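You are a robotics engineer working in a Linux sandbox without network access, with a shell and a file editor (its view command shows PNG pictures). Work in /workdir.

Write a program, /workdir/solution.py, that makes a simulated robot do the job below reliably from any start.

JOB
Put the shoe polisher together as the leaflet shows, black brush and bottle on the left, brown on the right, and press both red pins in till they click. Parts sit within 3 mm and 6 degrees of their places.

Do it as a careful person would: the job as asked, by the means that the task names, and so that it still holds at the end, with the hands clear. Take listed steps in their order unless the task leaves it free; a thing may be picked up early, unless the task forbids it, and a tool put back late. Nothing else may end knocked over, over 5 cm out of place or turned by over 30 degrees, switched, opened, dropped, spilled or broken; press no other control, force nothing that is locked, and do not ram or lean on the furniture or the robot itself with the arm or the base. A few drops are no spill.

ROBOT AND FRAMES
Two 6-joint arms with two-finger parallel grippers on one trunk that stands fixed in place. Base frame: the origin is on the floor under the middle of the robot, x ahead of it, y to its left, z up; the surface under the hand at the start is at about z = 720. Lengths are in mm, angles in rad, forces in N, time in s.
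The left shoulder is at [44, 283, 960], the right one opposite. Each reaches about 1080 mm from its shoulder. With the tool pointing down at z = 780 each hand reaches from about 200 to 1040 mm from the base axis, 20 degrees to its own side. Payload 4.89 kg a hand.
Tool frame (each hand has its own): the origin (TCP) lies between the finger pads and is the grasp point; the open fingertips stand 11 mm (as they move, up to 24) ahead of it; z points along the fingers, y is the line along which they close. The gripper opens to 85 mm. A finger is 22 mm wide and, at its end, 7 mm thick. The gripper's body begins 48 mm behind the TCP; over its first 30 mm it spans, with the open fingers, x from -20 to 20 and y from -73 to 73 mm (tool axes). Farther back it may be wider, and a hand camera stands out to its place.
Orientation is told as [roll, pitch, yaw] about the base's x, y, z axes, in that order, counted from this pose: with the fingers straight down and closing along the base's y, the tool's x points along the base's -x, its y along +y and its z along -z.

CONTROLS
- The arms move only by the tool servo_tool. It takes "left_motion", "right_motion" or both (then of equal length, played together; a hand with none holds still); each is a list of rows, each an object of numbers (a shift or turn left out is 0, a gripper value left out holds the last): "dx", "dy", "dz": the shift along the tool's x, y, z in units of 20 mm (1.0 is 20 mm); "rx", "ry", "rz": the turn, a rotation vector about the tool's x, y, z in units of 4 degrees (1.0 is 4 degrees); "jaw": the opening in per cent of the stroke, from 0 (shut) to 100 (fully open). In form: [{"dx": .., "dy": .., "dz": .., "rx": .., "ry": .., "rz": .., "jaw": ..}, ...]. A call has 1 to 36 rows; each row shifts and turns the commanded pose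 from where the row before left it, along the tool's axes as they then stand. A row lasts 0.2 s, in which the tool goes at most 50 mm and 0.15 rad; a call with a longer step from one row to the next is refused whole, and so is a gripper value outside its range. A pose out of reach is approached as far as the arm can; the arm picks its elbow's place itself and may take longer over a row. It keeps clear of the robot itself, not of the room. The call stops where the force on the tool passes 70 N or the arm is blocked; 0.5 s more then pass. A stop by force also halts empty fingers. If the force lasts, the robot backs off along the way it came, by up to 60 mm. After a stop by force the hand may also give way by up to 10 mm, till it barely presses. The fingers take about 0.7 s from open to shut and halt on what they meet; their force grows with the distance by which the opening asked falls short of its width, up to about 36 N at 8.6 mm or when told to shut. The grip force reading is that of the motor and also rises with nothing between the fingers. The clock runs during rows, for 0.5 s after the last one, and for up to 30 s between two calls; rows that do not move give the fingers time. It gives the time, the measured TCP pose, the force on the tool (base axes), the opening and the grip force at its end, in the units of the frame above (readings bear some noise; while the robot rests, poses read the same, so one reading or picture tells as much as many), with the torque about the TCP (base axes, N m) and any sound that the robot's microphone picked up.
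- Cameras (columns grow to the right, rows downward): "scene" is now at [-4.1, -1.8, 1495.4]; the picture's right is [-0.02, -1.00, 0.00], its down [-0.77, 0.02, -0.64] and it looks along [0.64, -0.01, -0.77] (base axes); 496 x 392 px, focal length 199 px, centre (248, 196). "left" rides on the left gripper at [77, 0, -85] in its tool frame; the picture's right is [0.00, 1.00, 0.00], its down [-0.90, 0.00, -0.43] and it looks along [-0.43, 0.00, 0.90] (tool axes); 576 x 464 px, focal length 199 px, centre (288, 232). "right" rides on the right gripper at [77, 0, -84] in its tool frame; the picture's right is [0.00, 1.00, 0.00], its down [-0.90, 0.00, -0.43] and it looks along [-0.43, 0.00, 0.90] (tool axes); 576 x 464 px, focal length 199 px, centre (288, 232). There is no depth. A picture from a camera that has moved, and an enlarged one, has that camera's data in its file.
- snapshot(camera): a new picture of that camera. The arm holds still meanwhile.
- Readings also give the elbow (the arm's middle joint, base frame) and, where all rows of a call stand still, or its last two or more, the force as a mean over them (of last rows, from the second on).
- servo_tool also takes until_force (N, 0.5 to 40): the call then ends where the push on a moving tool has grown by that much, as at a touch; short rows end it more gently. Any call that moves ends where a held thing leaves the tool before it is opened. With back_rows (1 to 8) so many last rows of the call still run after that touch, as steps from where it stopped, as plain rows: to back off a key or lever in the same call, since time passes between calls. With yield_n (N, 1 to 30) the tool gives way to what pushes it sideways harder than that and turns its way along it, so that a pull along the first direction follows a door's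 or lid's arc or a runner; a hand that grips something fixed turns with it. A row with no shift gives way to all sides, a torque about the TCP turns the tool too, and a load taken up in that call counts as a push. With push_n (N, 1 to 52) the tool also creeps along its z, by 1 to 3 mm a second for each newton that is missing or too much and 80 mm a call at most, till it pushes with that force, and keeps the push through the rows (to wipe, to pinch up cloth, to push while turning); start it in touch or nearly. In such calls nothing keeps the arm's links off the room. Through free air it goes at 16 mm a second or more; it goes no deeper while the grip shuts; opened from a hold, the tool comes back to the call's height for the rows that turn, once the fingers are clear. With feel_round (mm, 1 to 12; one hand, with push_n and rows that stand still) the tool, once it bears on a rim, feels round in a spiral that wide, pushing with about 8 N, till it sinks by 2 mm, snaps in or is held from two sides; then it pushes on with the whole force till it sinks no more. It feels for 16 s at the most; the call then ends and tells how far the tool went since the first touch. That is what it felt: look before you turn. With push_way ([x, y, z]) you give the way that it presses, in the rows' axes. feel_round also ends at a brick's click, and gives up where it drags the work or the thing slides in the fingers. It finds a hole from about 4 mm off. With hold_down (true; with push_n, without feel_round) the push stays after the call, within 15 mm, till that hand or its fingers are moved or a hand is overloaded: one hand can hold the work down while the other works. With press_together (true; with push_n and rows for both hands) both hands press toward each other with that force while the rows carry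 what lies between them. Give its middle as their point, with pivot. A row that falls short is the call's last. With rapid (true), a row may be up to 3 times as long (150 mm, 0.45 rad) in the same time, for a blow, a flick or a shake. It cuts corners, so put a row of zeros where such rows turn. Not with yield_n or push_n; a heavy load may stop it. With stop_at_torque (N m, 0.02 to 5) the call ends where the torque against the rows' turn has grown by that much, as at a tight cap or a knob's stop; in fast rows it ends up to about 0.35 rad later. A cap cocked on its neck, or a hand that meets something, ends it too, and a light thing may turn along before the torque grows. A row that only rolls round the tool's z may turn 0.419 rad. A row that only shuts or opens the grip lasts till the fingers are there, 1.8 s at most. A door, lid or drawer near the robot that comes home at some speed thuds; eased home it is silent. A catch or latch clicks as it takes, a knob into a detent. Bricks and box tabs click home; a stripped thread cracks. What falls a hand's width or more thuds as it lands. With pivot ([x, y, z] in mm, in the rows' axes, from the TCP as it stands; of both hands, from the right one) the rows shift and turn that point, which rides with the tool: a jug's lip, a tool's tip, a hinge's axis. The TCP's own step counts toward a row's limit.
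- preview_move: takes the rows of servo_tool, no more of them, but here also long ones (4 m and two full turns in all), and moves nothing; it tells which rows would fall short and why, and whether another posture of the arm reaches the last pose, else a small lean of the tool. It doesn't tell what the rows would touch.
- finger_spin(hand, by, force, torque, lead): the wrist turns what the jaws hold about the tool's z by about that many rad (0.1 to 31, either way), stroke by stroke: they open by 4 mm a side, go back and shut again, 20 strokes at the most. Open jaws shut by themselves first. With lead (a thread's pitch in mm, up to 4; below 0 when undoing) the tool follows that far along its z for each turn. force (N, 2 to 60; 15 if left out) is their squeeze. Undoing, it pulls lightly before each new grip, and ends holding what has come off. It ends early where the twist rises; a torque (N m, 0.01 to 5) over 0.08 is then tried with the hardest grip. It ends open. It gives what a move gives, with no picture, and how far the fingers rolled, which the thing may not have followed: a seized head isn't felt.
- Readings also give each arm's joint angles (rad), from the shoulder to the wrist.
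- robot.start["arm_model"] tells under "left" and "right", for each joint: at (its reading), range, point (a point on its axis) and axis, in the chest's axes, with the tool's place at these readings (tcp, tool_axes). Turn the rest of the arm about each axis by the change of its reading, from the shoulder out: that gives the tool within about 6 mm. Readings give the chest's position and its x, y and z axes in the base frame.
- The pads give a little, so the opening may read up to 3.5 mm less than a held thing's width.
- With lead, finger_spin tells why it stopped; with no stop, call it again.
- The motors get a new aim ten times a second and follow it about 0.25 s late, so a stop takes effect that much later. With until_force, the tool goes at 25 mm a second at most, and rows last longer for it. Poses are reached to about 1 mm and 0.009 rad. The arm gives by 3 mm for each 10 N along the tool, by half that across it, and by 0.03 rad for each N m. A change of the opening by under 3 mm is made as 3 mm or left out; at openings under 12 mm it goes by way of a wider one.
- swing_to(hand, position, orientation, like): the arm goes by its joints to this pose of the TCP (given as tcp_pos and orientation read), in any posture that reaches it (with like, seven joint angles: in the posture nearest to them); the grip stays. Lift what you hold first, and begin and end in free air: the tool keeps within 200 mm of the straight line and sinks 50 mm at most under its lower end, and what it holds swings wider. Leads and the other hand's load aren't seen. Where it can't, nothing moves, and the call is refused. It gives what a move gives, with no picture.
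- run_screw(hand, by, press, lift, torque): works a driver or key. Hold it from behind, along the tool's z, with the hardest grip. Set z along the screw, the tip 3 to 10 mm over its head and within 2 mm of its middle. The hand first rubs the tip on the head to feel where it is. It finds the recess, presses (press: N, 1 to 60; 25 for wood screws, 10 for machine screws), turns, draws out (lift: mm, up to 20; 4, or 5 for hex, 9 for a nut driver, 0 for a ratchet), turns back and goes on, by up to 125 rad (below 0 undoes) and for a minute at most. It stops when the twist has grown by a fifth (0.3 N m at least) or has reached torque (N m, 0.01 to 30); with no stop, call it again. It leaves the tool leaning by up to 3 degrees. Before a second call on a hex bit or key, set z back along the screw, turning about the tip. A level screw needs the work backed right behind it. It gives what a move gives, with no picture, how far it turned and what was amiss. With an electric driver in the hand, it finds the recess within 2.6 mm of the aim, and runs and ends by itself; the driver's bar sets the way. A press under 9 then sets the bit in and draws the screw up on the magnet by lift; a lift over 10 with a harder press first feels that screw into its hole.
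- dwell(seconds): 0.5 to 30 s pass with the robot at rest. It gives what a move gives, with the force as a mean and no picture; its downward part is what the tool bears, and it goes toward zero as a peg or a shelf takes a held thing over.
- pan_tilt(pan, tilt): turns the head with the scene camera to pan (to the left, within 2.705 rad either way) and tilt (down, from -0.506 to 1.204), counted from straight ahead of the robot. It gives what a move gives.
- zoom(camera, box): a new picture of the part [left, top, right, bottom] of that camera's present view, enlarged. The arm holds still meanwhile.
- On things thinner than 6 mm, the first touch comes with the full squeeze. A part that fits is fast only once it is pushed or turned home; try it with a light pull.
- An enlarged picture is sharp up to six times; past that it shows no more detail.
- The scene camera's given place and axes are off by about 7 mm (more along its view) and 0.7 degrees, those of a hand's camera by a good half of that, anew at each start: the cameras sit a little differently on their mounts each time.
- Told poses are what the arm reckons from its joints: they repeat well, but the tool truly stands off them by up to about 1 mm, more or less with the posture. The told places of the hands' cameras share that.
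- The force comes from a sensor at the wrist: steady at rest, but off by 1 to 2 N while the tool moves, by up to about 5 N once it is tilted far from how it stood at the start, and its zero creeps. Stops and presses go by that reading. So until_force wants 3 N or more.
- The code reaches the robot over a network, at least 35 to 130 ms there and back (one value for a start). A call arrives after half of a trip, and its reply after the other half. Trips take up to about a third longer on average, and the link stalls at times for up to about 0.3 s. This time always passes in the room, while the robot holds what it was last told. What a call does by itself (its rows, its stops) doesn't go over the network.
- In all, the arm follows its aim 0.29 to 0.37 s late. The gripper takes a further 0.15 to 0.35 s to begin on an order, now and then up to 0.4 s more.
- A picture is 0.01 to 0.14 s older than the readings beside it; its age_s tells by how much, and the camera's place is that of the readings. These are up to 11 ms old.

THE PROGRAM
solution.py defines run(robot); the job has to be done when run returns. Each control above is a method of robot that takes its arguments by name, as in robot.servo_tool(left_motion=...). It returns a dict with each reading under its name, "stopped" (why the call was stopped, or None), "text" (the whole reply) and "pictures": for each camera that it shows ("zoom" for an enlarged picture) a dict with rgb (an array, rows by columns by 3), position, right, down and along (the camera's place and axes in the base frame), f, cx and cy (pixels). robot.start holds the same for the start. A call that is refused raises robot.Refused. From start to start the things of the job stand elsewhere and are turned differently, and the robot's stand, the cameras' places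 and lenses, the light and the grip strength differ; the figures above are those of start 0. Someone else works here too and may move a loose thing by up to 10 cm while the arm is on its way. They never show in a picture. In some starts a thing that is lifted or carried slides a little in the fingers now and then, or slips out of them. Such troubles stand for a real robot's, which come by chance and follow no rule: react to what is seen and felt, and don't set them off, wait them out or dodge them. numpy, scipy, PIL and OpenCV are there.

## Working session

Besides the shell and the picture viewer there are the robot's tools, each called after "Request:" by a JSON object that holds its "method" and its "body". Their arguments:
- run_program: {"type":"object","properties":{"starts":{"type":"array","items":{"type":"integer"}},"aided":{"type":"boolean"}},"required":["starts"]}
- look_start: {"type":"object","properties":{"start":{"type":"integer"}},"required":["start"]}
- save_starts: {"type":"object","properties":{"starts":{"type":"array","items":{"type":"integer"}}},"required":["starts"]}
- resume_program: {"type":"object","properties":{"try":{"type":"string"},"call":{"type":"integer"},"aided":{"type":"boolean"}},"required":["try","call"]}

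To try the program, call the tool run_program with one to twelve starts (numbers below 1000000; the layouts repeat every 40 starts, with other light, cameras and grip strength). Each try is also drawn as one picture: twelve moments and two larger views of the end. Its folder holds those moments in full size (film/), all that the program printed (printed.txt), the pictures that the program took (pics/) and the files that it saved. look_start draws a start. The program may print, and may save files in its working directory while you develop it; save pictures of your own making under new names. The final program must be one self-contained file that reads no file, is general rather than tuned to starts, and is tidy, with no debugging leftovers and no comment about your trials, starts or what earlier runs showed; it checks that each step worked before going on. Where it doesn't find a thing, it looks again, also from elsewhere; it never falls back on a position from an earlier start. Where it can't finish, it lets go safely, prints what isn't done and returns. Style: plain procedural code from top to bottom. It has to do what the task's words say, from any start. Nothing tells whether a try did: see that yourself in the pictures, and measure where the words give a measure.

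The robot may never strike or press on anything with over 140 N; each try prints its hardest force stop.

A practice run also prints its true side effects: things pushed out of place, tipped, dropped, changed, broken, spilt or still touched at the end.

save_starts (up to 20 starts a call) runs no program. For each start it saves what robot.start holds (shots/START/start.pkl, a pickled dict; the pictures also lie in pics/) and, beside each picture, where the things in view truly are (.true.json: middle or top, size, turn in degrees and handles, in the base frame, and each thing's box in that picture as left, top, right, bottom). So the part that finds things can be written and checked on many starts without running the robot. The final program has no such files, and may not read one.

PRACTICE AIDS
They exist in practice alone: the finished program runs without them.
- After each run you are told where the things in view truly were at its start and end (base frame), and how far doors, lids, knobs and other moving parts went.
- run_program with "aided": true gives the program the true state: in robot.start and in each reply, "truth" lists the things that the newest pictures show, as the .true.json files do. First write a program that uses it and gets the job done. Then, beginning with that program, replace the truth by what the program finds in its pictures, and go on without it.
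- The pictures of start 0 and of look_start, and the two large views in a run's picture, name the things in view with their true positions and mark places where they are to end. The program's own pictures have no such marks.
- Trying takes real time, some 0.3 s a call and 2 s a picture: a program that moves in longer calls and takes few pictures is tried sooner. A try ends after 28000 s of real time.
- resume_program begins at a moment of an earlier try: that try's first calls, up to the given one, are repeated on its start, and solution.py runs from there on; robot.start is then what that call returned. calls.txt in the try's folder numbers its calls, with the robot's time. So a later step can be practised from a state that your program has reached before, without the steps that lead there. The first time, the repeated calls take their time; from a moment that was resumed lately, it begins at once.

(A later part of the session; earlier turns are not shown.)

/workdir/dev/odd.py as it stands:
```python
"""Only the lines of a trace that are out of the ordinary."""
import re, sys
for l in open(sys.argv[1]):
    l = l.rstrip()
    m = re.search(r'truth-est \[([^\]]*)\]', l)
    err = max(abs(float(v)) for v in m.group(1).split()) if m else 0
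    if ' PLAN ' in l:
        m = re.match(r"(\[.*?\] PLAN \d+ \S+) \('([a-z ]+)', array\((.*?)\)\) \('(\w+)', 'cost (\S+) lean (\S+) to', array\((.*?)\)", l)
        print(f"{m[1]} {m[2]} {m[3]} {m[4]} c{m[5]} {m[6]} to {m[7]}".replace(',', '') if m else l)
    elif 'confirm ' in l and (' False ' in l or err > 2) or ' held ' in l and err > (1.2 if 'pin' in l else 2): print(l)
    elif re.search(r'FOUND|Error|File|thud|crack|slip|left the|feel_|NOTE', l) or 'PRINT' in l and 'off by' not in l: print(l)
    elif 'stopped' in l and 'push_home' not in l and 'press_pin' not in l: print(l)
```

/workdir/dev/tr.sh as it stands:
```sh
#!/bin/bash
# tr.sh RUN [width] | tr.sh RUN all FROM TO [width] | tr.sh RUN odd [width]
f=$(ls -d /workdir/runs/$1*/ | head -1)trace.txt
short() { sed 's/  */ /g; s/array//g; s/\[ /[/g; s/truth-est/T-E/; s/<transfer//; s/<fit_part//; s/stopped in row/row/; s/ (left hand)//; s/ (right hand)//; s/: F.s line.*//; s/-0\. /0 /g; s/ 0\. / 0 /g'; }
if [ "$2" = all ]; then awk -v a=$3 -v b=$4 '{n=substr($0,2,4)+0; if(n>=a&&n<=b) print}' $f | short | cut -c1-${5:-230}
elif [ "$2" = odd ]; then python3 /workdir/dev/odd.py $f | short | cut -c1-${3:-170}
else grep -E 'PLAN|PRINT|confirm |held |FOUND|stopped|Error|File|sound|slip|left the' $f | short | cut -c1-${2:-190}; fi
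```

Request:
{"method": "run_program", "body": {"starts": [56,47,45,42,43,40,52,55], "aided": true}}

```text
start 56: the program ran to its end; ended at 1239 s after 588 calls; force stops 0; side effects: none; picture: runs/024_start56/film.png
truly, at the start (base frame, mm): metal flange middle [735.0, 317.0, 748.0], turned 90.0 degrees; black brush wheel middle [845.0, 365.0, 772.0], turned -1.0 degrees; yellow spacer middle [735.0, 420.0, 742.0], turned 180.0 degrees; felt buff middle [845.0, 432.0, 771.0], turned -1.0 degrees; metal flange middle [735.0, 372.0, 748.0], turned -90.0 degrees; green splash guard middle [776.0, 308.0, 741.0], turned -148.0 degrees; black cream bottle middle [599.0, 350.0, 766.0], turned -2.0 degrees; metal flange middle [735.0, -260.0, 747.0], turned 0.0 degrees; brown brush wheel middle [845.0, -305.0, 772.0], turned 0.0 degrees; yellow spacer middle [735.0, -360.0, 742.0], turned 180.0 degrees; felt buff middle [845.0, -372.0, 771.0], turned -1.0 degrees; metal flange middle [735.0, -310.0, 747.0], turned 0.0 degrees; green splash guard middle [869.0, -213.0, 789.0], turned -90.0 degrees; brown cream bottle middle [635.0, -237.0, 766.0], turned 178.0 degrees; red locking pin middle [693.0, 368.0, 736.0], turned -62.0 degrees; red locking pin middle [688.0, -324.0, 736.0], turned 45.0 degrees
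truly, at the end (base frame, mm): black brush wheel middle [750.0, 127.0, 795.0], turned 0.0 degrees; yellow spacer middle [750.0, 150.0, 795.0], turned 180.0 degrees; felt buff middle [750.0, 169.0, 795.0], turned 0.0 degrees; metal flange middle [750.0, 184.0, 795.0], turned 180.0 degrees; green splash guard middle [786.0, 145.0, 803.0], turned -90.0 degrees; black cream bottle middle [751.0, 59.0, 844.0], turned -3.0 degrees; metal flange middle [750.0, -48.0, 795.0], turned 180.0 degrees; brown brush wheel middle [750.0, -67.0, 795.0], turned 180.0 degrees; yellow spacer middle [750.0, -90.0, 795.0], turned 0.0 degrees; felt buff middle [750.0, -109.0, 795.0], turned 0.0 degrees; metal flange middle [750.0, -124.0, 795.0], turned 180.0 degrees; green splash guard middle [786.0, -87.0, 803.0], turned -90.0 degrees; brown cream bottle middle [751.0, 1.0, 844.0], turned -177.0 degrees; red locking pin middle [750.0, 196.0, 799.0], turned 75.0 degrees; red locking pin middle [750.0, -137.0, 799.0], turned -76.0 degrees; nailbrush middle [665.0, -550.0, 741.0], turned -84.0 degrees

start 47: the program ran to its end; ended at 2666 s after 1287 calls; force stops 0; side effects: none; picture: runs/024_start47/film.png
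truly, at the start (base frame, mm): metal flange middle [735.0, 170.0, 747.0], turned 0.0 degrees; black brush wheel middle [845.0, 215.0, 772.0], turned 0.0 degrees; yellow spacer middle [735.0, 270.0, 742.0], turned 180.0 degrees; felt buff middle [845.0, 282.0, 771.0], turned 1.0 degrees; metal flange middle [735.0, 220.0, 747.0], turned 0.0 degrees; green splash guard middle [904.0, -41.0, 732.0], turned -130.0 degrees; black cream bottle middle [566.0, 149.0, 766.0], turned 123.0 degrees; metal flange middle [735.0, -410.0, 747.0], turned 0.0 degrees; brown brush wheel middle [845.0, -455.0, 772.0], turned -5.0 degrees; yellow spacer middle [735.0, -510.0, 742.0], turned 180.0 degrees; felt buff middle [845.0, -522.0, 771.0], turned 1.0 degrees; metal flange middle [735.0, -460.0, 747.0], turned 0.0 degrees; green splash guard middle [847.0, -370.0, 744.0], turned 29.0 degrees; brown cream bottle middle [628.0, -332.0, 766.0], turned 34.0 degrees; red locking pin middle [601.0, 270.0, 736.0], turned 40.0 degrees; red locking pin middle [619.0, -506.0, 736.0], turned 54.0 degrees
truly, at the end (base frame, mm): metal flange middle [750.0, -42.0, 795.0], turned -180.0 degrees; black brush wheel middle [750.0, -23.0, 795.0], turned -180.0 degrees; yellow spacer middle [750.0, 0.0, 795.0], turned -180.0 degrees; felt buff middle [750.0, 19.0, 795.0], turned -180.0 degrees; metal flange middle [750.0, 35.0, 795.0], turned -180.0 degrees; green splash guard middle [786.0, -236.0, 803.0], turned -90.0 degrees; black cream bottle middle [750.0, -91.0, 844.0], turned 119.0 degrees; metal flange middle [751.0, -198.0, 795.0], turned 0.0 degrees; brown brush wheel middle [751.0, -217.0, 795.0], turned 0.0 degrees; yellow spacer middle [751.0, -240.0, 795.0], turned 0.0 degrees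; felt buff middle [751.0, -259.0, 795.0], turned -180.0 degrees; metal flange middle [751.0, -275.0, 795.0], turned 179.0 degrees; green splash guard middle [786.0, -3.0, 803.0], turned -90.0 degrees; brown cream bottle middle [751.0, -148.0, 844.0], turned 37.0 degrees; red locking pin middle [750.0, 47.0, 799.0], turned 148.0 degrees; red locking pin middle [751.0, -286.0, 799.0], turned -119.0 degrees
The guard slipped out of the fingers.

start 45: the program ran to its end; ended at 1269 s after 587 calls; force stops 0; side effects: none; picture: runs/024_start45/film.png
truly, at the start (base frame, mm): metal flange middle [735.0, 370.0, 747.0], turned 0.0 degrees; black brush wheel middle [845.0, 415.0, 772.0], turned 0.0 degrees; yellow spacer middle [735.0, 470.0, 742.0], turned 180.0 degrees; felt buff middle [845.0, 482.0, 771.0], turned 1.0 degrees; metal flange middle [735.0, 420.0, 747.0], turned 0.0 degrees; green splash guard middle [860.0, 210.0, 752.0], turned -117.0 degrees; black cream bottle middle [630.0, 287.0, 766.0], turned 13.0 degrees; metal flange middle [735.0, -210.0, 747.0], turned 0.0 degrees; brown brush wheel middle [845.0, -255.0, 772.0], turned 0.0 degrees; yellow spacer middle [735.0, -310.0, 742.0], turned 180.0 degrees; felt buff middle [845.0, -322.0, 771.0], turned 1.0 degrees; metal flange middle [735.0, -260.0, 747.0], turned 0.0 degrees; green splash guard middle [869.0, -163.0, 789.0], turned -90.0 degrees; brown cream bottle middle [725.0, -171.0, 766.0], turned 101.0 degrees; red locking pin middle [588.0, 425.0, 736.0], turned 34.0 degrees; red locking pin middle [616.0, -225.0, 736.0], turned 13.0 degrees
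truly, at the end (base frame, mm): metal flange middle [750.0, 158.0, 795.0], turned 0.0 degrees; black brush wheel middle [750.0, 177.0, 795.0], turned 0.0 degrees; yellow spacer middle [750.0, 200.0, 795.0], turned 0.0 degrees; felt buff middle [750.0, 219.0, 795.0], turned 180.0 degrees; metal flange middle [750.0, 234.0, 795.0], turned 180.0 degrees; green splash guard middle [786.0, 196.0, 803.0], turned -90.0 degrees; black cream bottle middle [751.0, 108.0, 844.0], turned 6.0 degrees; metal flange middle [750.0, 2.0, 795.0], turned 180.0 degrees; brown brush wheel middle [750.0, -17.0, 795.0], turned 180.0 degrees; yellow spacer middle [750.0, -40.0, 795.0], turned 180.0 degrees; felt buff middle [750.0, -59.0, 795.0], turned 180.0 degrees; metal flange middle [750.0, -74.0, 795.0], turned 180.0 degrees; green splash guard middle [786.0, -36.0, 803.0], turned -90.0 degrees; brown cream bottle middle [751.0, 51.0, 844.0], turned 106.0 degrees; red locking pin middle [750.0, 246.0, 799.0], turned 76.0 degrees; red locking pin middle [750.0, -87.0, 799.0], turned -136.0 degrees
The spacer slipped out of the fingers.

start 42: the program ran to its end; ended at 1175 s after 561 calls; force stops 0; side effects: none; picture: runs/024_start42/film.png
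truly, at the start (base frame, mm): metal flange middle [685.0, 220.0, 747.0], turned 0.0 degrees; black brush wheel middle [795.0, 265.0, 772.0], turned 0.0 degrees; yellow spacer middle [685.0, 320.0, 742.0], turned 180.0 degrees; felt buff middle [795.0, 332.0, 771.0], turned 0.0 degrees; metal flange middle [685.0, 270.0, 747.0], turned 0.0 degrees; green splash guard middle [819.0, 173.0, 789.0], turned -90.0 degrees; black cream bottle middle [529.0, 171.0, 766.0], turned 147.0 degrees; metal flange middle [685.0, -360.0, 747.0], turned 0.0 degrees; brown brush wheel middle [795.0, -405.0, 772.0], turned 0.0 degrees; yellow spacer middle [685.0, -460.0, 742.0], turned 180.0 degrees; felt buff middle [795.0, -472.0, 771.0], turned 0.0 degrees; metal flange middle [685.0, -410.0, 747.0], turned 0.0 degrees; green splash guard middle [819.0, -313.0, 789.0], turned -90.0 degrees; brown cream bottle middle [645.0, -299.0, 766.0], turned -48.0 degrees; red locking pin middle [597.0, 330.0, 736.0], turned -81.0 degrees; red locking pin middle [604.0, -384.0, 736.0], turned 151.0 degrees
truly, at the end (base frame, mm): metal flange middle [700.0, 8.0, 795.0], turned 0.0 degrees; black brush wheel middle [700.0, 27.0, 795.0], turned 180.0 degrees; yellow spacer middle [700.0, 50.0, 795.0], turned 180.0 degrees; felt buff middle [700.0, 69.0, 795.0], turned 180.0 degrees; metal flange middle [700.0, 84.0, 795.0], turned 0.0 degrees; green splash guard middle [736.0, 46.0, 803.0], turned -90.0 degrees; black cream bottle middle [701.0, -42.0, 844.0], turned 141.0 degrees; metal flange middle [700.0, -148.0, 795.0], turned 180.0 degrees; brown brush wheel middle [700.0, -167.0, 795.0], turned 180.0 degrees; yellow spacer middle [700.0, -190.0, 795.0], turned 0.0 degrees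; felt buff middle [700.0, -209.0, 795.0], turned 0.0 degrees; metal flange middle [700.0, -224.0, 795.0], turned 180.0 degrees; green splash guard middle [736.0, -186.0, 803.0], turned -90.0 degrees; brown cream bottle middle [700.0, -99.0, 844.0], turned -44.0 degrees; red locking pin middle [700.0, 96.0, 799.0], turned 59.0 degrees; red locking pin middle [700.0, -237.0, 799.0], turned -137.0 degrees

start 43: the program ran to its end; ended at 1172 s after 567 calls; force stops 0; side effects: none; picture: runs/024_start43/film.png
truly, at the start (base frame, mm): metal flange middle [635.0, 320.0, 747.0], turned 0.0 degrees; black brush wheel middle [745.0, 365.0, 772.0], turned 0.0 degrees; yellow spacer middle [635.0, 420.0, 742.0], turned 180.0 degrees; felt buff middle [745.0, 432.0, 771.0], turned 3.0 degrees; metal flange middle [635.0, 370.0, 747.0], turned 0.0 degrees; green splash guard middle [831.0, 45.0, 734.0], turned -5.0 degrees; black cream bottle middle [506.0, 216.0, 766.0], turned 44.0 degrees; metal flange middle [635.0, -260.0, 747.0], turned 0.0 degrees; brown brush wheel middle [745.0, -305.0, 772.0], turned 0.0 degrees; yellow spacer middle [635.0, -360.0, 742.0], turned 180.0 degrees; felt buff middle [745.0, -372.0, 771.0], turned 3.0 degrees; metal flange middle [635.0, -310.0, 747.0], turned 0.0 degrees; green splash guard middle [689.0, -205.0, 736.0], turned -105.0 degrees; brown cream bottle middle [558.0, -266.0, 766.0], turned -129.0 degrees; red locking pin middle [445.0, 304.0, 738.0], turned -162.0 degrees; red locking pin middle [573.0, -393.0, 736.0], turned 158.0 degrees
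truly, at the end (base frame, mm): metal flange middle [650.0, 108.0, 795.0], turned 0.0 degrees; black brush wheel middle [650.0, 127.0, 795.0], turned 0.0 degrees; yellow spacer middle [650.0, 150.0, 795.0], turned 180.0 degrees; felt buff middle [650.0, 169.0, 795.0], turned 180.0 degrees; metal flange middle [650.0, 184.0, 795.0], turned 180.0 degrees; green splash guard middle [686.0, 145.0, 803.0], turned -90.0 degrees; black cream bottle middle [650.0, 59.0, 844.0], turned 47.0 degrees; metal flange middle [650.0, -48.0, 795.0], turned 0.0 degrees; brown brush wheel middle [650.0, -67.0, 795.0], turned 180.0 degrees; yellow spacer middle [650.0, -90.0, 795.0], turned 0.0 degrees; felt buff middle [650.0, -109.0, 795.0], turned 0.0 degrees; metal flange middle [650.0, -124.0, 795.0], turned 0.0 degrees; green splash guard middle [686.0, -87.0, 803.0], turned -90.0 degrees; brown cream bottle middle [651.0, 1.0, 844.0], turned -124.0 degrees; red locking pin middle [650.0, 196.0, 799.0], turned 177.0 degrees; red locking pin middle [650.0, -137.0, 799.0], turned -61.0 degrees

start 40: the program ran to its end; ended at 1060 s after 517 calls; force stops 0; side effects: none; picture: runs/024_start40/film.png
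truly, at the start (base frame, mm): metal flange middle [585.0, 220.0, 747.0], turned 0.0 degrees; black brush wheel middle [695.0, 265.0, 772.0], turned 0.0 degrees; yellow spacer middle [585.0, 320.0, 742.0], turned -180.0 degrees; felt buff middle [695.0, 332.0, 771.0], turned 0.0 degrees; metal flange middle [585.0, 270.0, 747.0], turned 0.0 degrees; green splash guard middle [719.0, 173.0, 789.0], turned -90.0 degrees; black cream bottle middle [459.0, 200.0, 766.0], turned 112.0 degrees; metal flange middle [585.0, -360.0, 747.0], turned 0.0 degrees; brown brush wheel middle [695.0, -405.0, 772.0], turned 0.0 degrees; yellow spacer middle [585.0, -460.0, 742.0], turned 180.0 degrees; felt buff middle [695.0, -472.0, 771.0], turned 0.0 degrees; metal flange middle [585.0, -410.0, 747.0], turned 0.0 degrees; green splash guard middle [703.0, -314.0, 736.0], turned 10.0 degrees; brown cream bottle middle [534.0, -320.0, 766.0], turned -96.0 degrees; red locking pin middle [502.0, 380.0, 731.0], turned -177.0 degrees; red locking pin middle [497.0, -439.0, 736.0], turned 18.0 degrees
truly, at the end (base frame, mm): metal flange middle [600.0, 8.0, 795.0], turned 180.0 degrees; black brush wheel middle [600.0, 27.0, 795.0], turned 180.0 degrees; yellow spacer middle [600.0, 50.0, 795.0], turned 180.0 degrees; felt buff middle [600.0, 69.0, 795.0], turned 180.0 degrees; metal flange middle [600.0, 84.0, 795.0], turned 180.0 degrees; green splash guard middle [636.0, 46.0, 803.0], turned -90.0 degrees; black cream bottle middle [600.0, -41.0, 844.0], turned 108.0 degrees; metal flange middle [600.0, -148.0, 795.0], turned 180.0 degrees; brown brush wheel middle [600.0, -167.0, 795.0], turned 180.0 degrees; yellow spacer middle [600.0, -190.0, 795.0], turned 180.0 degrees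; felt buff middle [600.0, -209.0, 795.0], turned 180.0 degrees; metal flange middle [600.0, -224.0, 795.0], turned 0.0 degrees; green splash guard middle [636.0, -186.0, 803.0], turned -90.0 degrees; brown cream bottle middle [601.0, -99.0, 844.0], turned -91.0 degrees; red locking pin middle [600.0, 97.0, 799.0], turned 8.0 degrees; red locking pin middle [600.0, -236.0, 799.0], turned -135.0 degrees

start 52: the program ran to its end; ended at 1774 s after 944 calls; force stops 0; side effects: polisher guard1 on the floor; picture: runs/024_start52/film.png
truly, at the start (base frame, mm): metal flange middle [585.0, 220.0, 747.0], turned 0.0 degrees; black brush wheel middle [695.0, 265.0, 772.0], turned 0.0 degrees; yellow spacer middle [585.0, 320.0, 742.0], turned 180.0 degrees; felt buff middle [695.0, 332.0, 771.0], turned 1.0 degrees; metal flange middle [585.0, 270.0, 747.0], turned 0.0 degrees; green splash guard middle [831.0, 9.0, 752.0], turned 90.0 degrees; black cream bottle middle [536.0, 175.0, 766.0], turned 27.0 degrees; metal flange middle [585.0, -360.0, 747.0], turned 0.0 degrees; brown brush wheel middle [695.0, -405.0, 772.0], turned 0.0 degrees; yellow spacer middle [585.0, -460.0, 742.0], turned 180.0 degrees; felt buff middle [695.0, -472.0, 771.0], turned 1.0 degrees; metal flange middle [585.0, -410.0, 747.0], turned 0.0 degrees; green splash guard middle [783.0, -283.0, 734.0], turned 29.0 degrees; brown cream bottle middle [473.0, -313.0, 766.0], turned -34.0 degrees; red locking pin middle [554.0, 354.0, 736.0], turned -6.0 degrees; red locking pin middle [547.0, -342.0, 736.0], turned 29.0 degrees
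truly, at the end (base frame, mm): metal flange middle [600.0, 8.0, 795.0], turned 0.0 degrees; black brush wheel middle [600.0, 27.0, 795.0], turned 0.0 degrees; yellow spacer middle [600.0, 50.0, 795.0], turned 180.0 degrees; felt buff middle [600.0, 69.0, 795.0], turned 180.0 degrees; metal flange middle [600.0, 84.0, 795.0], turned 180.0 degrees; green splash guard middle [831.0, 9.0, 752.0], turned 90.0 degrees; black cream bottle middle [601.0, -42.0, 844.0], turned 31.0 degrees; metal flange middle [600.0, -148.0, 795.0], turned 0.0 degrees; brown brush wheel middle [600.0, -167.0, 795.0], turned 180.0 degrees; yellow spacer middle [600.0, -190.0, 795.0], turned 0.0 degrees; felt buff middle [600.0, -209.0, 795.0], turned 0.0 degrees; metal flange middle [600.0, -224.0, 795.0], turned 0.0 degrees; green splash guard middle [468.0, -88.0, 7.0], turned -94.0 degrees; brown cream bottle middle [601.0, -99.0, 844.0], turned -18.0 degrees; red locking pin middle [600.0, 96.0, 799.0], turned 105.0 degrees; red locking pin middle [600.0, -237.0, 799.0], turned -74.0 degrees
The brown bottle slipped out of the fingers.
The guard slipped out of the fingers.
Not done: the guard on the left is not fitted.
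Not done: the guard on the right is not fitted.

start 55: the program ran to its end; ended at 1184 s after 592 calls; force stops 0; side effects: none; picture: runs/024_start55/film.png
truly, at the start (base frame, mm): metal flange middle [685.0, 320.0, 747.0], turned 0.0 degrees; black brush wheel middle [795.0, 365.0, 772.0], turned 0.0 degrees; yellow spacer middle [685.0, 420.0, 742.0], turned 180.0 degrees; felt buff middle [795.0, 432.0, 771.0], turned 1.0 degrees; metal flange middle [685.0, 370.0, 747.0], turned 0.0 degrees; green splash guard middle [886.0, 94.0, 731.0], turned 151.0 degrees; black cream bottle middle [535.0, 261.0, 766.0], turned 87.0 degrees; metal flange middle [685.0, -260.0, 747.0], turned 0.0 degrees; brown brush wheel middle [795.0, -305.0, 772.0], turned 0.0 degrees; yellow spacer middle [685.0, -360.0, 742.0], turned 180.0 degrees; felt buff middle [795.0, -372.0, 771.0], turned 1.0 degrees; metal flange middle [685.0, -310.0, 747.0], turned 0.0 degrees; green splash guard middle [684.0, -161.0, 774.0], turned -178.0 degrees; brown cream bottle middle [557.0, -222.0, 766.0], turned -131.0 degrees; red locking pin middle [544.0, 304.0, 736.0], turned -65.0 degrees; red locking pin middle [649.0, -345.0, 736.0], turned -48.0 degrees
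truly, at the end (base frame, mm): metal flange middle [700.0, 108.0, 795.0], turned 0.0 degrees; black brush wheel middle [700.0, 127.0, 795.0], turned 0.0 degrees; yellow spacer middle [700.0, 150.0, 795.0], turned 180.0 degrees; felt buff middle [700.0, 169.0, 795.0], turned 180.0 degrees; metal flange middle [700.0, 184.0, 795.0], turned 180.0 degrees; green splash guard middle [736.0, 146.0, 803.0], turned -90.0 degrees; black cream bottle middle [700.0, 59.0, 844.0], turned 89.0 degrees; metal flange middle [700.0, -48.0, 795.0], turned 180.0 degrees; brown brush wheel middle [700.0, -67.0, 795.0], turned 0.0 degrees; yellow spacer middle [700.0, -90.0, 795.0], turned 180.0 degrees; felt buff middle [700.0, -109.0, 795.0], turned 180.0 degrees; metal flange middle [700.0, -124.0, 795.0], turned 180.0 degrees; green splash guard middle [736.0, -86.0, 803.0], turned -90.0 degrees; brown cream bottle middle [700.0, 1.0, 844.0], turned -123.0 degrees; red locking pin middle [700.0, 196.0, 799.0], turned 105.0 degrees; red locking pin middle [700.0, -137.0, 799.0], turned -76.0 degrees
```

```bash
cd /workdir; dev/tr.sh 024_start52 odd 190 | grep -v calib | head -90
```

```text
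[57 96.6] FOUND 47.6s missing {}
[60 96.6] PLAN 0 1.0s flange [-15.1 290. 18.9] left c0.5 0/0 to [0. 78. 66.]
[86 178.6] PLAN 1 0.5s flange [-15.2 -290.3 17.9] right c0.5 0/0 to [0. -78. 66.]
[112 228.4] PLAN 2 0.1s black brush [94.6 334.2 44. ] left c0.7 2/0 to [0. 97. 66.]
[139 284.6] PLAN 3 0.1s brown brush [94.4 -334.8 44.5] right c0.7 3/0 to [0. -97. 66.]
[167 340.6] PLAN 4 4.1s spacer [-15.1 390.1 12.7] left c1.1 2/0 to [0. 120. 66.]
[193 396.9] PLAN 5 3.9s spacer [-15.2 -389.8 11.7] right c1.2 2/0 to [0. -120. 66.]
[219 452.0] PLAN 6 0.2s buff [94.5 401.5 42.5] left c0.5 0/0 to [0. 139. 66.]
[245 498.8] PLAN 7 0.0s buff [94.8 -402.4 41.8] right c0.5 0/0 to [0. -139. 66.]
[271 546.9] PLAN 8 4.0s flange [-15.2 340. 18.7] left c1.0 6/7 to [0. 154. 66.]
[297 601.7] PLAN 9 4.7s flange [-15.1 -340.7 17.9] right c1.1 4/7 to [0. -154. 66.]
[323 657.3] PLAN 10 0.8s pin [-47.1 414.3 7.2] left c2.6 48/45 to [0. 166.5 89.8]
[360 739.1] PLAN 11 2.5s brown bottle [-127. -243. 37.5] right c-0.1 0/0 to [-155. -60. 37.]
[373 761.2] PRINT The brown bottle slipped out of the fingers.
[373 761.2] NOTE forget None ['brown bottle'] transfer<carry_out<assemble
[377 764.9] NOTE search 0
[387 785.2] FOUND 0.7s missing {}
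[390 785.2] PLAN 13 1.0s pin [-57.2 -263.2 6.9] right c2.6 36/55 to [0. -166.5 89.8]
[426 862.3] PLAN 14 0.0s black bottle [-63.7 245.4 37.7] left c-0.1 1/0 to [0. 29. 115.1]
[457 917.4] PLAN 15 0.0s brown bottle [-134.7 -202.2 37.7] right c-0.1 0/0 to [0. -29. 115.1]
[488 975.7] PLAN 16 2.0s guard [184.1 -213.6 4.4] right c0.6 6/5 to [-140. -240. 7.7]
[511 1019.6] PLAN 17 0.1s guard [-140.4 -241.8 6.8] right c1.5 44/20 to [38. 116. 74.]
[522 1039.1] r travel<line_up<bring_home 30 rows p [-141.9 -312. 226.6] miss [-172.7 -428. 45.8] F [-0.2, 0.6, -0.7] gap 0.0 heard: thud, thud
[524 1041.7] PRINT The guard slipped out of the fingers.
[524 1041.7] NOTE forget None ['guard'] transfer<carry_out<assemble
[528 1045.8] NOTE search 0
[538 1062.3] FOUND 0.8s missing {'guard': 1}
[541 1062.3] NOTE search 1
[566 1107.3] FOUND 3.7s missing {}
[569 1107.3] NOTE look again guard [232.1 81.5 3.5] 0.00 keep_watch<assemble<_run_code
[573 1121.0] NOTE no plan 20 guard
[573 1121.0] NOTE shove False ['guard'] loosen<assemble<_run_code
[573 1121.0] NOTE shove False ['guard'] loosen<assemble<_run_code
[573 1121.0] NOTE look again guard [231.3 78.8 23.7] 0.00 loosen<assemble<_run_code
[578 1132.3] NOTE look again guard [231.9 79.9 22. ] 0.94 loosen<assemble<_run_code
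[586 1144.3] NOTE no plan 21 guard
[586 1144.3] NOTE shove False ['guard'] loosen<assemble<_run_code
[586 1144.3] NOTE shove False ['guard'] loosen<assemble<_run_code
[586 1144.3] NOTE look again guard [231.8 79. 24.4] 0.90 loosen<assemble<_run_code
[590 1154.4] NOTE look again guard [231.2 78.9 23.7] 0.88 loosen<assemble<_run_code
[594 1160.7] NOTE second_opinion
[594 1160.7] NOTE search 1
[619 1203.6] FOUND 0.2s missing {'guard': 2}
[622 1203.6] NOTE no plan 22 guard
[622 1203.6] NOTE shove False ['guard'] loosen<assemble<_run_code
[622 1203.6] NOTE shove False ['guard'] loosen<assemble<_run_code
[622 1203.6] NOTE look again guard [231.4 79.2 23.8] 0.89 loosen<assemble<_run_code
[626 1214.4] NOTE look again guard [231.5 79.2 23.9] 0.92 loosen<assemble<_run_code
[635 1227.2] NOTE no plan 23 guard
[635 1227.2] NOTE shove False ['guard'] loosen<assemble<_run_code
[635 1227.2] NOTE shove False ['guard'] loosen<assemble<_run_code
[635 1227.2] NOTE look again guard [231.4 79.2 23.6] 0.89 loosen<assemble<_run_code
[639 1237.4] NOTE look again guard [231.4 79.1 23.8] 0.90 loosen<assemble<_run_code
[648 1250.6] NOTE no plan 24 guard
[648 1250.6] NOTE shove False ['guard'] loosen<assemble<_run_code
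[648 1250.6] NOTE shove False ['guard'] loosen<assemble<_run_code
[648 1250.6] NOTE look again guard [231.4 79.2 23.8] 0.88 loosen<assemble<_run_code
[652 1260.7] NOTE look again guard [231.4 79.2 23.8] 0.88 loosen<assemble<_run_code
[660 1274.3] NOTE no plan 25 guard
[660 1274.3] NOTE shove False ['guard'] loosen<assemble<_run_code
[660 1274.3] NOTE shove False ['guard'] loosen<assemble<_run_code
[660 1274.3] NOTE look again guard [231.5 79.1 24. ] 0.93 loosen<assemble<_run_code
[664 1284.4] NOTE look again guard [231.5 79. 23.8] 0.89 loosen<assemble<_run_code
[668 1291.2] NOTE second_opinion
[668 1291.2] NOTE search 1
[693 1334.0] FOUND 0.2s missing {'guard': 2}
[696 1334.0] NOTE no plan 26 guard
[696 1334.0] NOTE shove False ['guard'] loosen<assemble<_run_code
[696 1334.0] NOTE shove False ['guard'] loosen<assemble<_run_code
[696 1334.0] NOTE look again guard [231.3 79.3 23.9] 0.91 loosen<assemble<_run_code
[700 1344.6] NOTE look again guard [231.4 79.1 24.1] 0.91 loosen<assemble<_run_code
[709 1357.9] NOTE no plan 27 guard
[709 1357.9] NOTE shove False ['guard'] loosen<assemble<_run_code
[709 1357.9] NOTE shove False ['guard'] loosen<assemble<_run_code
[709 1357.9] NOTE look again guard [231.1 79.2 23.8] 0.88 loosen<assemble<_run_code
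[714 1369.2] NOTE look again guard [231.3 79.2 23.6] 0.90 loosen<assemble<_run_code
[723 1382.6] NOTE no plan 28 guard
[723 1382.6] NOTE shove False ['guard'] loosen<assemble<_run_code
[723 1382.6] NOTE shove False ['guard'] loosen<assemble<_run_code
[723 1382.6] NOTE look again guard [231.2 79.1 23.6] 0.89 loosen<assemble<_run_code
[728 1393.7] NOTE look again guard [231.3 79. 23.8] 0.90 loosen<assemble<_run_code
[737 1406.5] NOTE no plan 29 guard
[737 1406.5] NOTE shove False ['guard'] loosen<assemble<_run_code
[737 1406.5] NOTE shove False ['guard'] loosen<assemble<_run_code
[737 1406.5] NOTE look again guard [231.3 79.1 23.6] 0.89 loosen<assemble<_run_code
[742 1417.7] NOTE look again guard [231.6 79. 23.9] 0.90 loosen<assemble<_run_code
[746 1424.4] NOTE second_opinion
[746 1424.4] NOTE search 1
[772 1468.3] FOUND 3.4s missing {'guard': 2}
[775 1468.3] NOTE no plan 30 guard
```

```bash
cd /workdir && dev/tr.sh 024_start52 all 488 526 210 | grep -v 'look [0-9]'; dev/tr.sh 024_start52 all 57 57 150 | grep -E 'guard|leaflet'; dev/tr.sh 024_start52 all 565 573 150 | grep -v 'look [0-9]'; grep -n "look" runs/024_start52/trace.txt | sed -n '/\[ 56[6-9]/p;/\[ 57[0-9]/p' | cut -c1-80
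```

```text
[488 975.7] watch 16 gu77 gu75 bl63 br70
[488 975.7] PLAN 16 2.0s ('guard', ([184.1, -213.6, 4.4])) ('right', 'cost 0.6 lean 6/5 to', ([-140. , -240. , 7.7]), 'grip', ([-64.3, 0 , 22.8]), 52, 48, '')
[489 982.7] r travel<side_view<approach 20 rows jaw52 p [170.3 -293.3 133.4] miss [-0.1 -0.1 -1. ] F [-0.8, -0.1, 0.1] gap 52.5 
[491 984.5] r travel<approach 5 rows jaw52 p [222.7 -264.3 82.5] miss [0. -0.4 -0.3] F [-0.3, -0.2, -0.1] gap 52.5 
[492 984.5] confirm guard [180, 181] True mark 0.88 [182.7 -212.9 5.4] moved [-1.4 0.6 1.1] axis [49. -79. 38.] (T-E [0.3 -0.1 -0.4] tilt 68)
[493 985.5] r take<carry_out 1 rows jaw52 p [218.7 -263.9 66. ] miss [0.6 -0.2 0.3] F [-0.3, 0.0, 0.6] gap 52.5 
[494 987.3] r take<carry_out 5 rows until=6 p [216.2 -266.2 38.5] miss [-0.2 -0.1 -0.3] F [-0.4, 0.4, 0.1] gap 52.5 
[495 988.8] r take<carry_out 4 rows until=6 p [216.3 -267.1 30.6] miss [0.4 -0.3 -0.3] F [-0.3, 0.4, 0.4] gap 52.5 
[496 991.1] r set_jaw<take 5 rows jaw0 p [216.2 -267.2 30.7] miss [0.3 -0.4 -0.2] F [-0.5, 0.5, 0.5] gap 36.0 
[497 993.0] r take<carry_out 6 rows until=20 p [215.9 -267.4 60.6] miss [0. -0.6 -0.3] F [-0.4, 0.3, -1.3] gap 36.0 
[498 997.9] r travel<line_up<bring_home 21 rows p [-139.8 -303.1 52.7] miss [0.2 -0.6 0.6] F [-0.8, 0.2, -0.9] gap 36.0 
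[499 999.4] r line_up<bring_home 4 rows p [-139.7 -303.2 44. ] miss [0.3 -0.7 -0.1] F [-0.3, 0.3, -0.3] gap 36.0 
[500 1000.8] r push_home<bring_home 4 rows until=5 p [-139.5 -303.3 36.4] miss [0.5 -0.7 3.3] F [-0.9, 0.3, 0.4] gap 36.0 row 4
[501 1002.5] r set_jaw<let_go 3 rows jaw48 p [-139.5 -303.3 36.4] miss [0.5 -0.7 0 ] F [-0.9, 0.3, 0.2] gap 48.1 
[502 1003.8] r let_go<carry_out 3 rows p [-139.9 -301.1 56.2] miss [0.1 -0.1 -0.1] F [-0.3, 0.6, -0.7] gap 48.1 
[503 1005.1] r let_go<carry_out 3 rows p [-139.8 -298. 91.4] miss [0.2 0 0.2] F [-0.5, 0.1, -0.4] gap 48.1 
[506 1014.0] r travel<go_to_see<peek 37 rows jaw85 p [-66.3 -202.5 125.7] miss [-0.3 -0.3 -0.5] F [-0.7, -0.2, -0.2] gap 85.3 
[507 1014.0] confirm guard [182, 183] True mark 0.84 [-140.4 -241.8 6.8] moved [-0.7 -0.9 -1. ] axis [-1. -90. 43.] (T-E [0.4 -0.2 0.2] tilt 65)
[508 1019.6] r travel<park<head_views 24 rows p [-199. -529. 371.] miss [0.2 0.9 0.2] F [-0.5, 0.8, -0.3] gap 85.3 
[511 1019.6] watch 17 gu76 gu74 bl67 br70
[511 1019.6] PLAN 17 0.1s ('guard', ([-140.4, -241.8, 6.8])) ('right', 'cost 1.5 lean 44/20 to', ([38., 116., 74.]), 'grip', ([-31.8, 0 , 66.9]), 52, 48, '')
[512 1025.4] r travel<side_view<approach 19 rows jaw52 p [-206.6 -380.1 104.7] miss [-0.4 0.3 0.4] F [0.6, 0.6, 0.1] gap 51.9 
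[514 1027.2] r travel<approach 5 rows jaw52 p [-141.4 -349.7 72.6] miss [-0.3 -0.1 0.7] F [-0.3, 0.1, 0.0] gap 51.9 
[515 1027.2] confirm guard [187, 188] True mark 0.88 [-140.4 -241.5 7.2] moved [0 0.3 0.3] axis [-1. -90. 43.] (T-E [0.4 -0.5 -0.2] tilt 65)
[516 1028.3] r take<carry_out 1 rows jaw52 p [-141.9 -335.5 57.8] miss [-0.4 0.2 0.5] F [0.3, -0.3, -0.6] gap 51.9 
[517 1030.1] r take<carry_out 5 rows until=6 p [-141.3 -316.5 38.3] miss [-0.1 0.2 0.2] F [0.1, -0.1, 0.2] gap 51.9 
[518 1031.5] r take<carry_out 4 rows until=6 p [-141.1 -311.4 32. ] miss [0. -0.3 -0.4] F [0.1, 0.0, 0.7] gap 51.9 
[519 1034.0] r set_jaw<take 5 rows jaw0 p [-141.1 -311.3 32.1] miss [0. -0.2 -0.3] F [-0.2, 0.0, 0.8] gap 36.0 
[520 1035.9] r take<carry_out 6 rows until=20 p [-141.3 -311. 62.1] miss [-0.2 0.1 -0.3] F [0.1, 0.3, -0.7] gap 36.0 
[522 1039.1] r travel<line_up<bring_home 30 rows p [-141.9 -312. 226.6] miss [-172.7 -428. 45.8] F [-0.2, 0.6, -0.7] gap 0.0 heard: thud, thud
[523 1040.4] r let_go<carry_out 3 rows p [-141.8 -326. 241. ] miss [0.3 0.1 0.2] F [-0.1, 0.5, -1.1] gap 0.0 
[524 1041.7] r let_go<carry_out 3 rows p [-142.3 -350.5 266.3] miss [0.1 0.1 0.6] F [0.4, 0.7, -0.3] gap 0.0 
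[524 1041.7] PRINT The guard slipped out of the fingers.
[524 1041.7] NOTE forget None ['guard'] transfer<carry_out<assemble
[525 1045.8] r travel<park<head_views 17 rows p [-198.9 -529.6 371.7] miss [0.3 0.3 0.9] F [-0.6, 0.4, -0.3] gap 0.0 
[57 96.6] leaflet [338.9 -344.8 127.2] [-87. 0 49.] 
[57 96.6] leaflet [340.3 104.8 127.7] [-87. 0 50.] 
[57 96.6] guard [184.1 -213.6 4.4] [50. -79. 36.] (T-E [-1.1 0.6 0.6] tilt 68)
[57 96.6] guard [232.1 81.5 3.5] [95. 2. 33.] (T-E [-1.1 -2.5 19.5] tilt 48)
[566 1107.3] FOUND 3.7s missing {}
[566 1107.3] guard [231.9 79.9 22. ] [75. 0 66.] (T-E [-0.9 -0.9 1. ] tilt 48)
[569 1107.3] NOTE look again guard [232.1 81.5 3.5] 0.00 keep_watch<assemble<_run_code
[570 1116.9] l travel<go_to_see<peek 23 rows jaw85 p [163.3 124.5 119.3] miss [0.6 -0.2 -1. ] F [-0.2, -0.3, -0.4] gap 84.7 
[572 1121.0] l travel<go_to_see<peek 16 rows jaw85 p [194.1 7.5 120.3] miss [0.4 0.2 0 ] F [0.3, 0.0, -0.1] gap 84.7 
[573 1121.0] confirm guard [217, 218] True mark 0.84 [231.3 78.8 23.7] moved [-0.8 -2.8 20.1] axis [74. 0 67.] (T-E [-0.3 0.2 -0.7] tilt 48)
[573 1121.0] watch 20 bl67 br68 gu94
[573 1121.0] NOTE no plan 20 guard
[573 1121.0] NOTE shove False ['guard'] loosen<assemble<_run_code
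[573 1121.0] NOTE shove False ['guard'] loosen<assemble<_run_code
[573 1121.0] NOTE look again guard [231.3 78.8 23.7] 0.00 loosen<assemble<_run_code
685:[ 566 1107.3] look 213 scene head_views<search<assemble
688:[ 567 1107.3] look 214 scene head_views<keep_watch<assemble
689:[ 568 1107.3] look 215 scene head_views<keep_watch<assemble
690:[ 569 1107.3] look 216 scene head_views<keep_watch<assemble
691:[ 569 1107.3] NOTE look again guard [232.1  81.5   3.5] 0.00 keep_watch<asse
693:[ 571 1116.9] look 217 left close_look<peek<look_again
695:[ 573 1121.0] look 218 left close_look<peek<look_again
701:[ 573 1121.0] NOTE look again guard [231.3  78.8  23.7] 0.00 loosen<assemble
703:[ 575 1123.4] look 219 left close_look<peek<look_again
705:[ 578 1132.3] look 220 left close_look<peek<look_again
707:[ 578 1132.3] NOTE look again guard [231.9  79.9  22. ] 0.94 loosen<assemble
```

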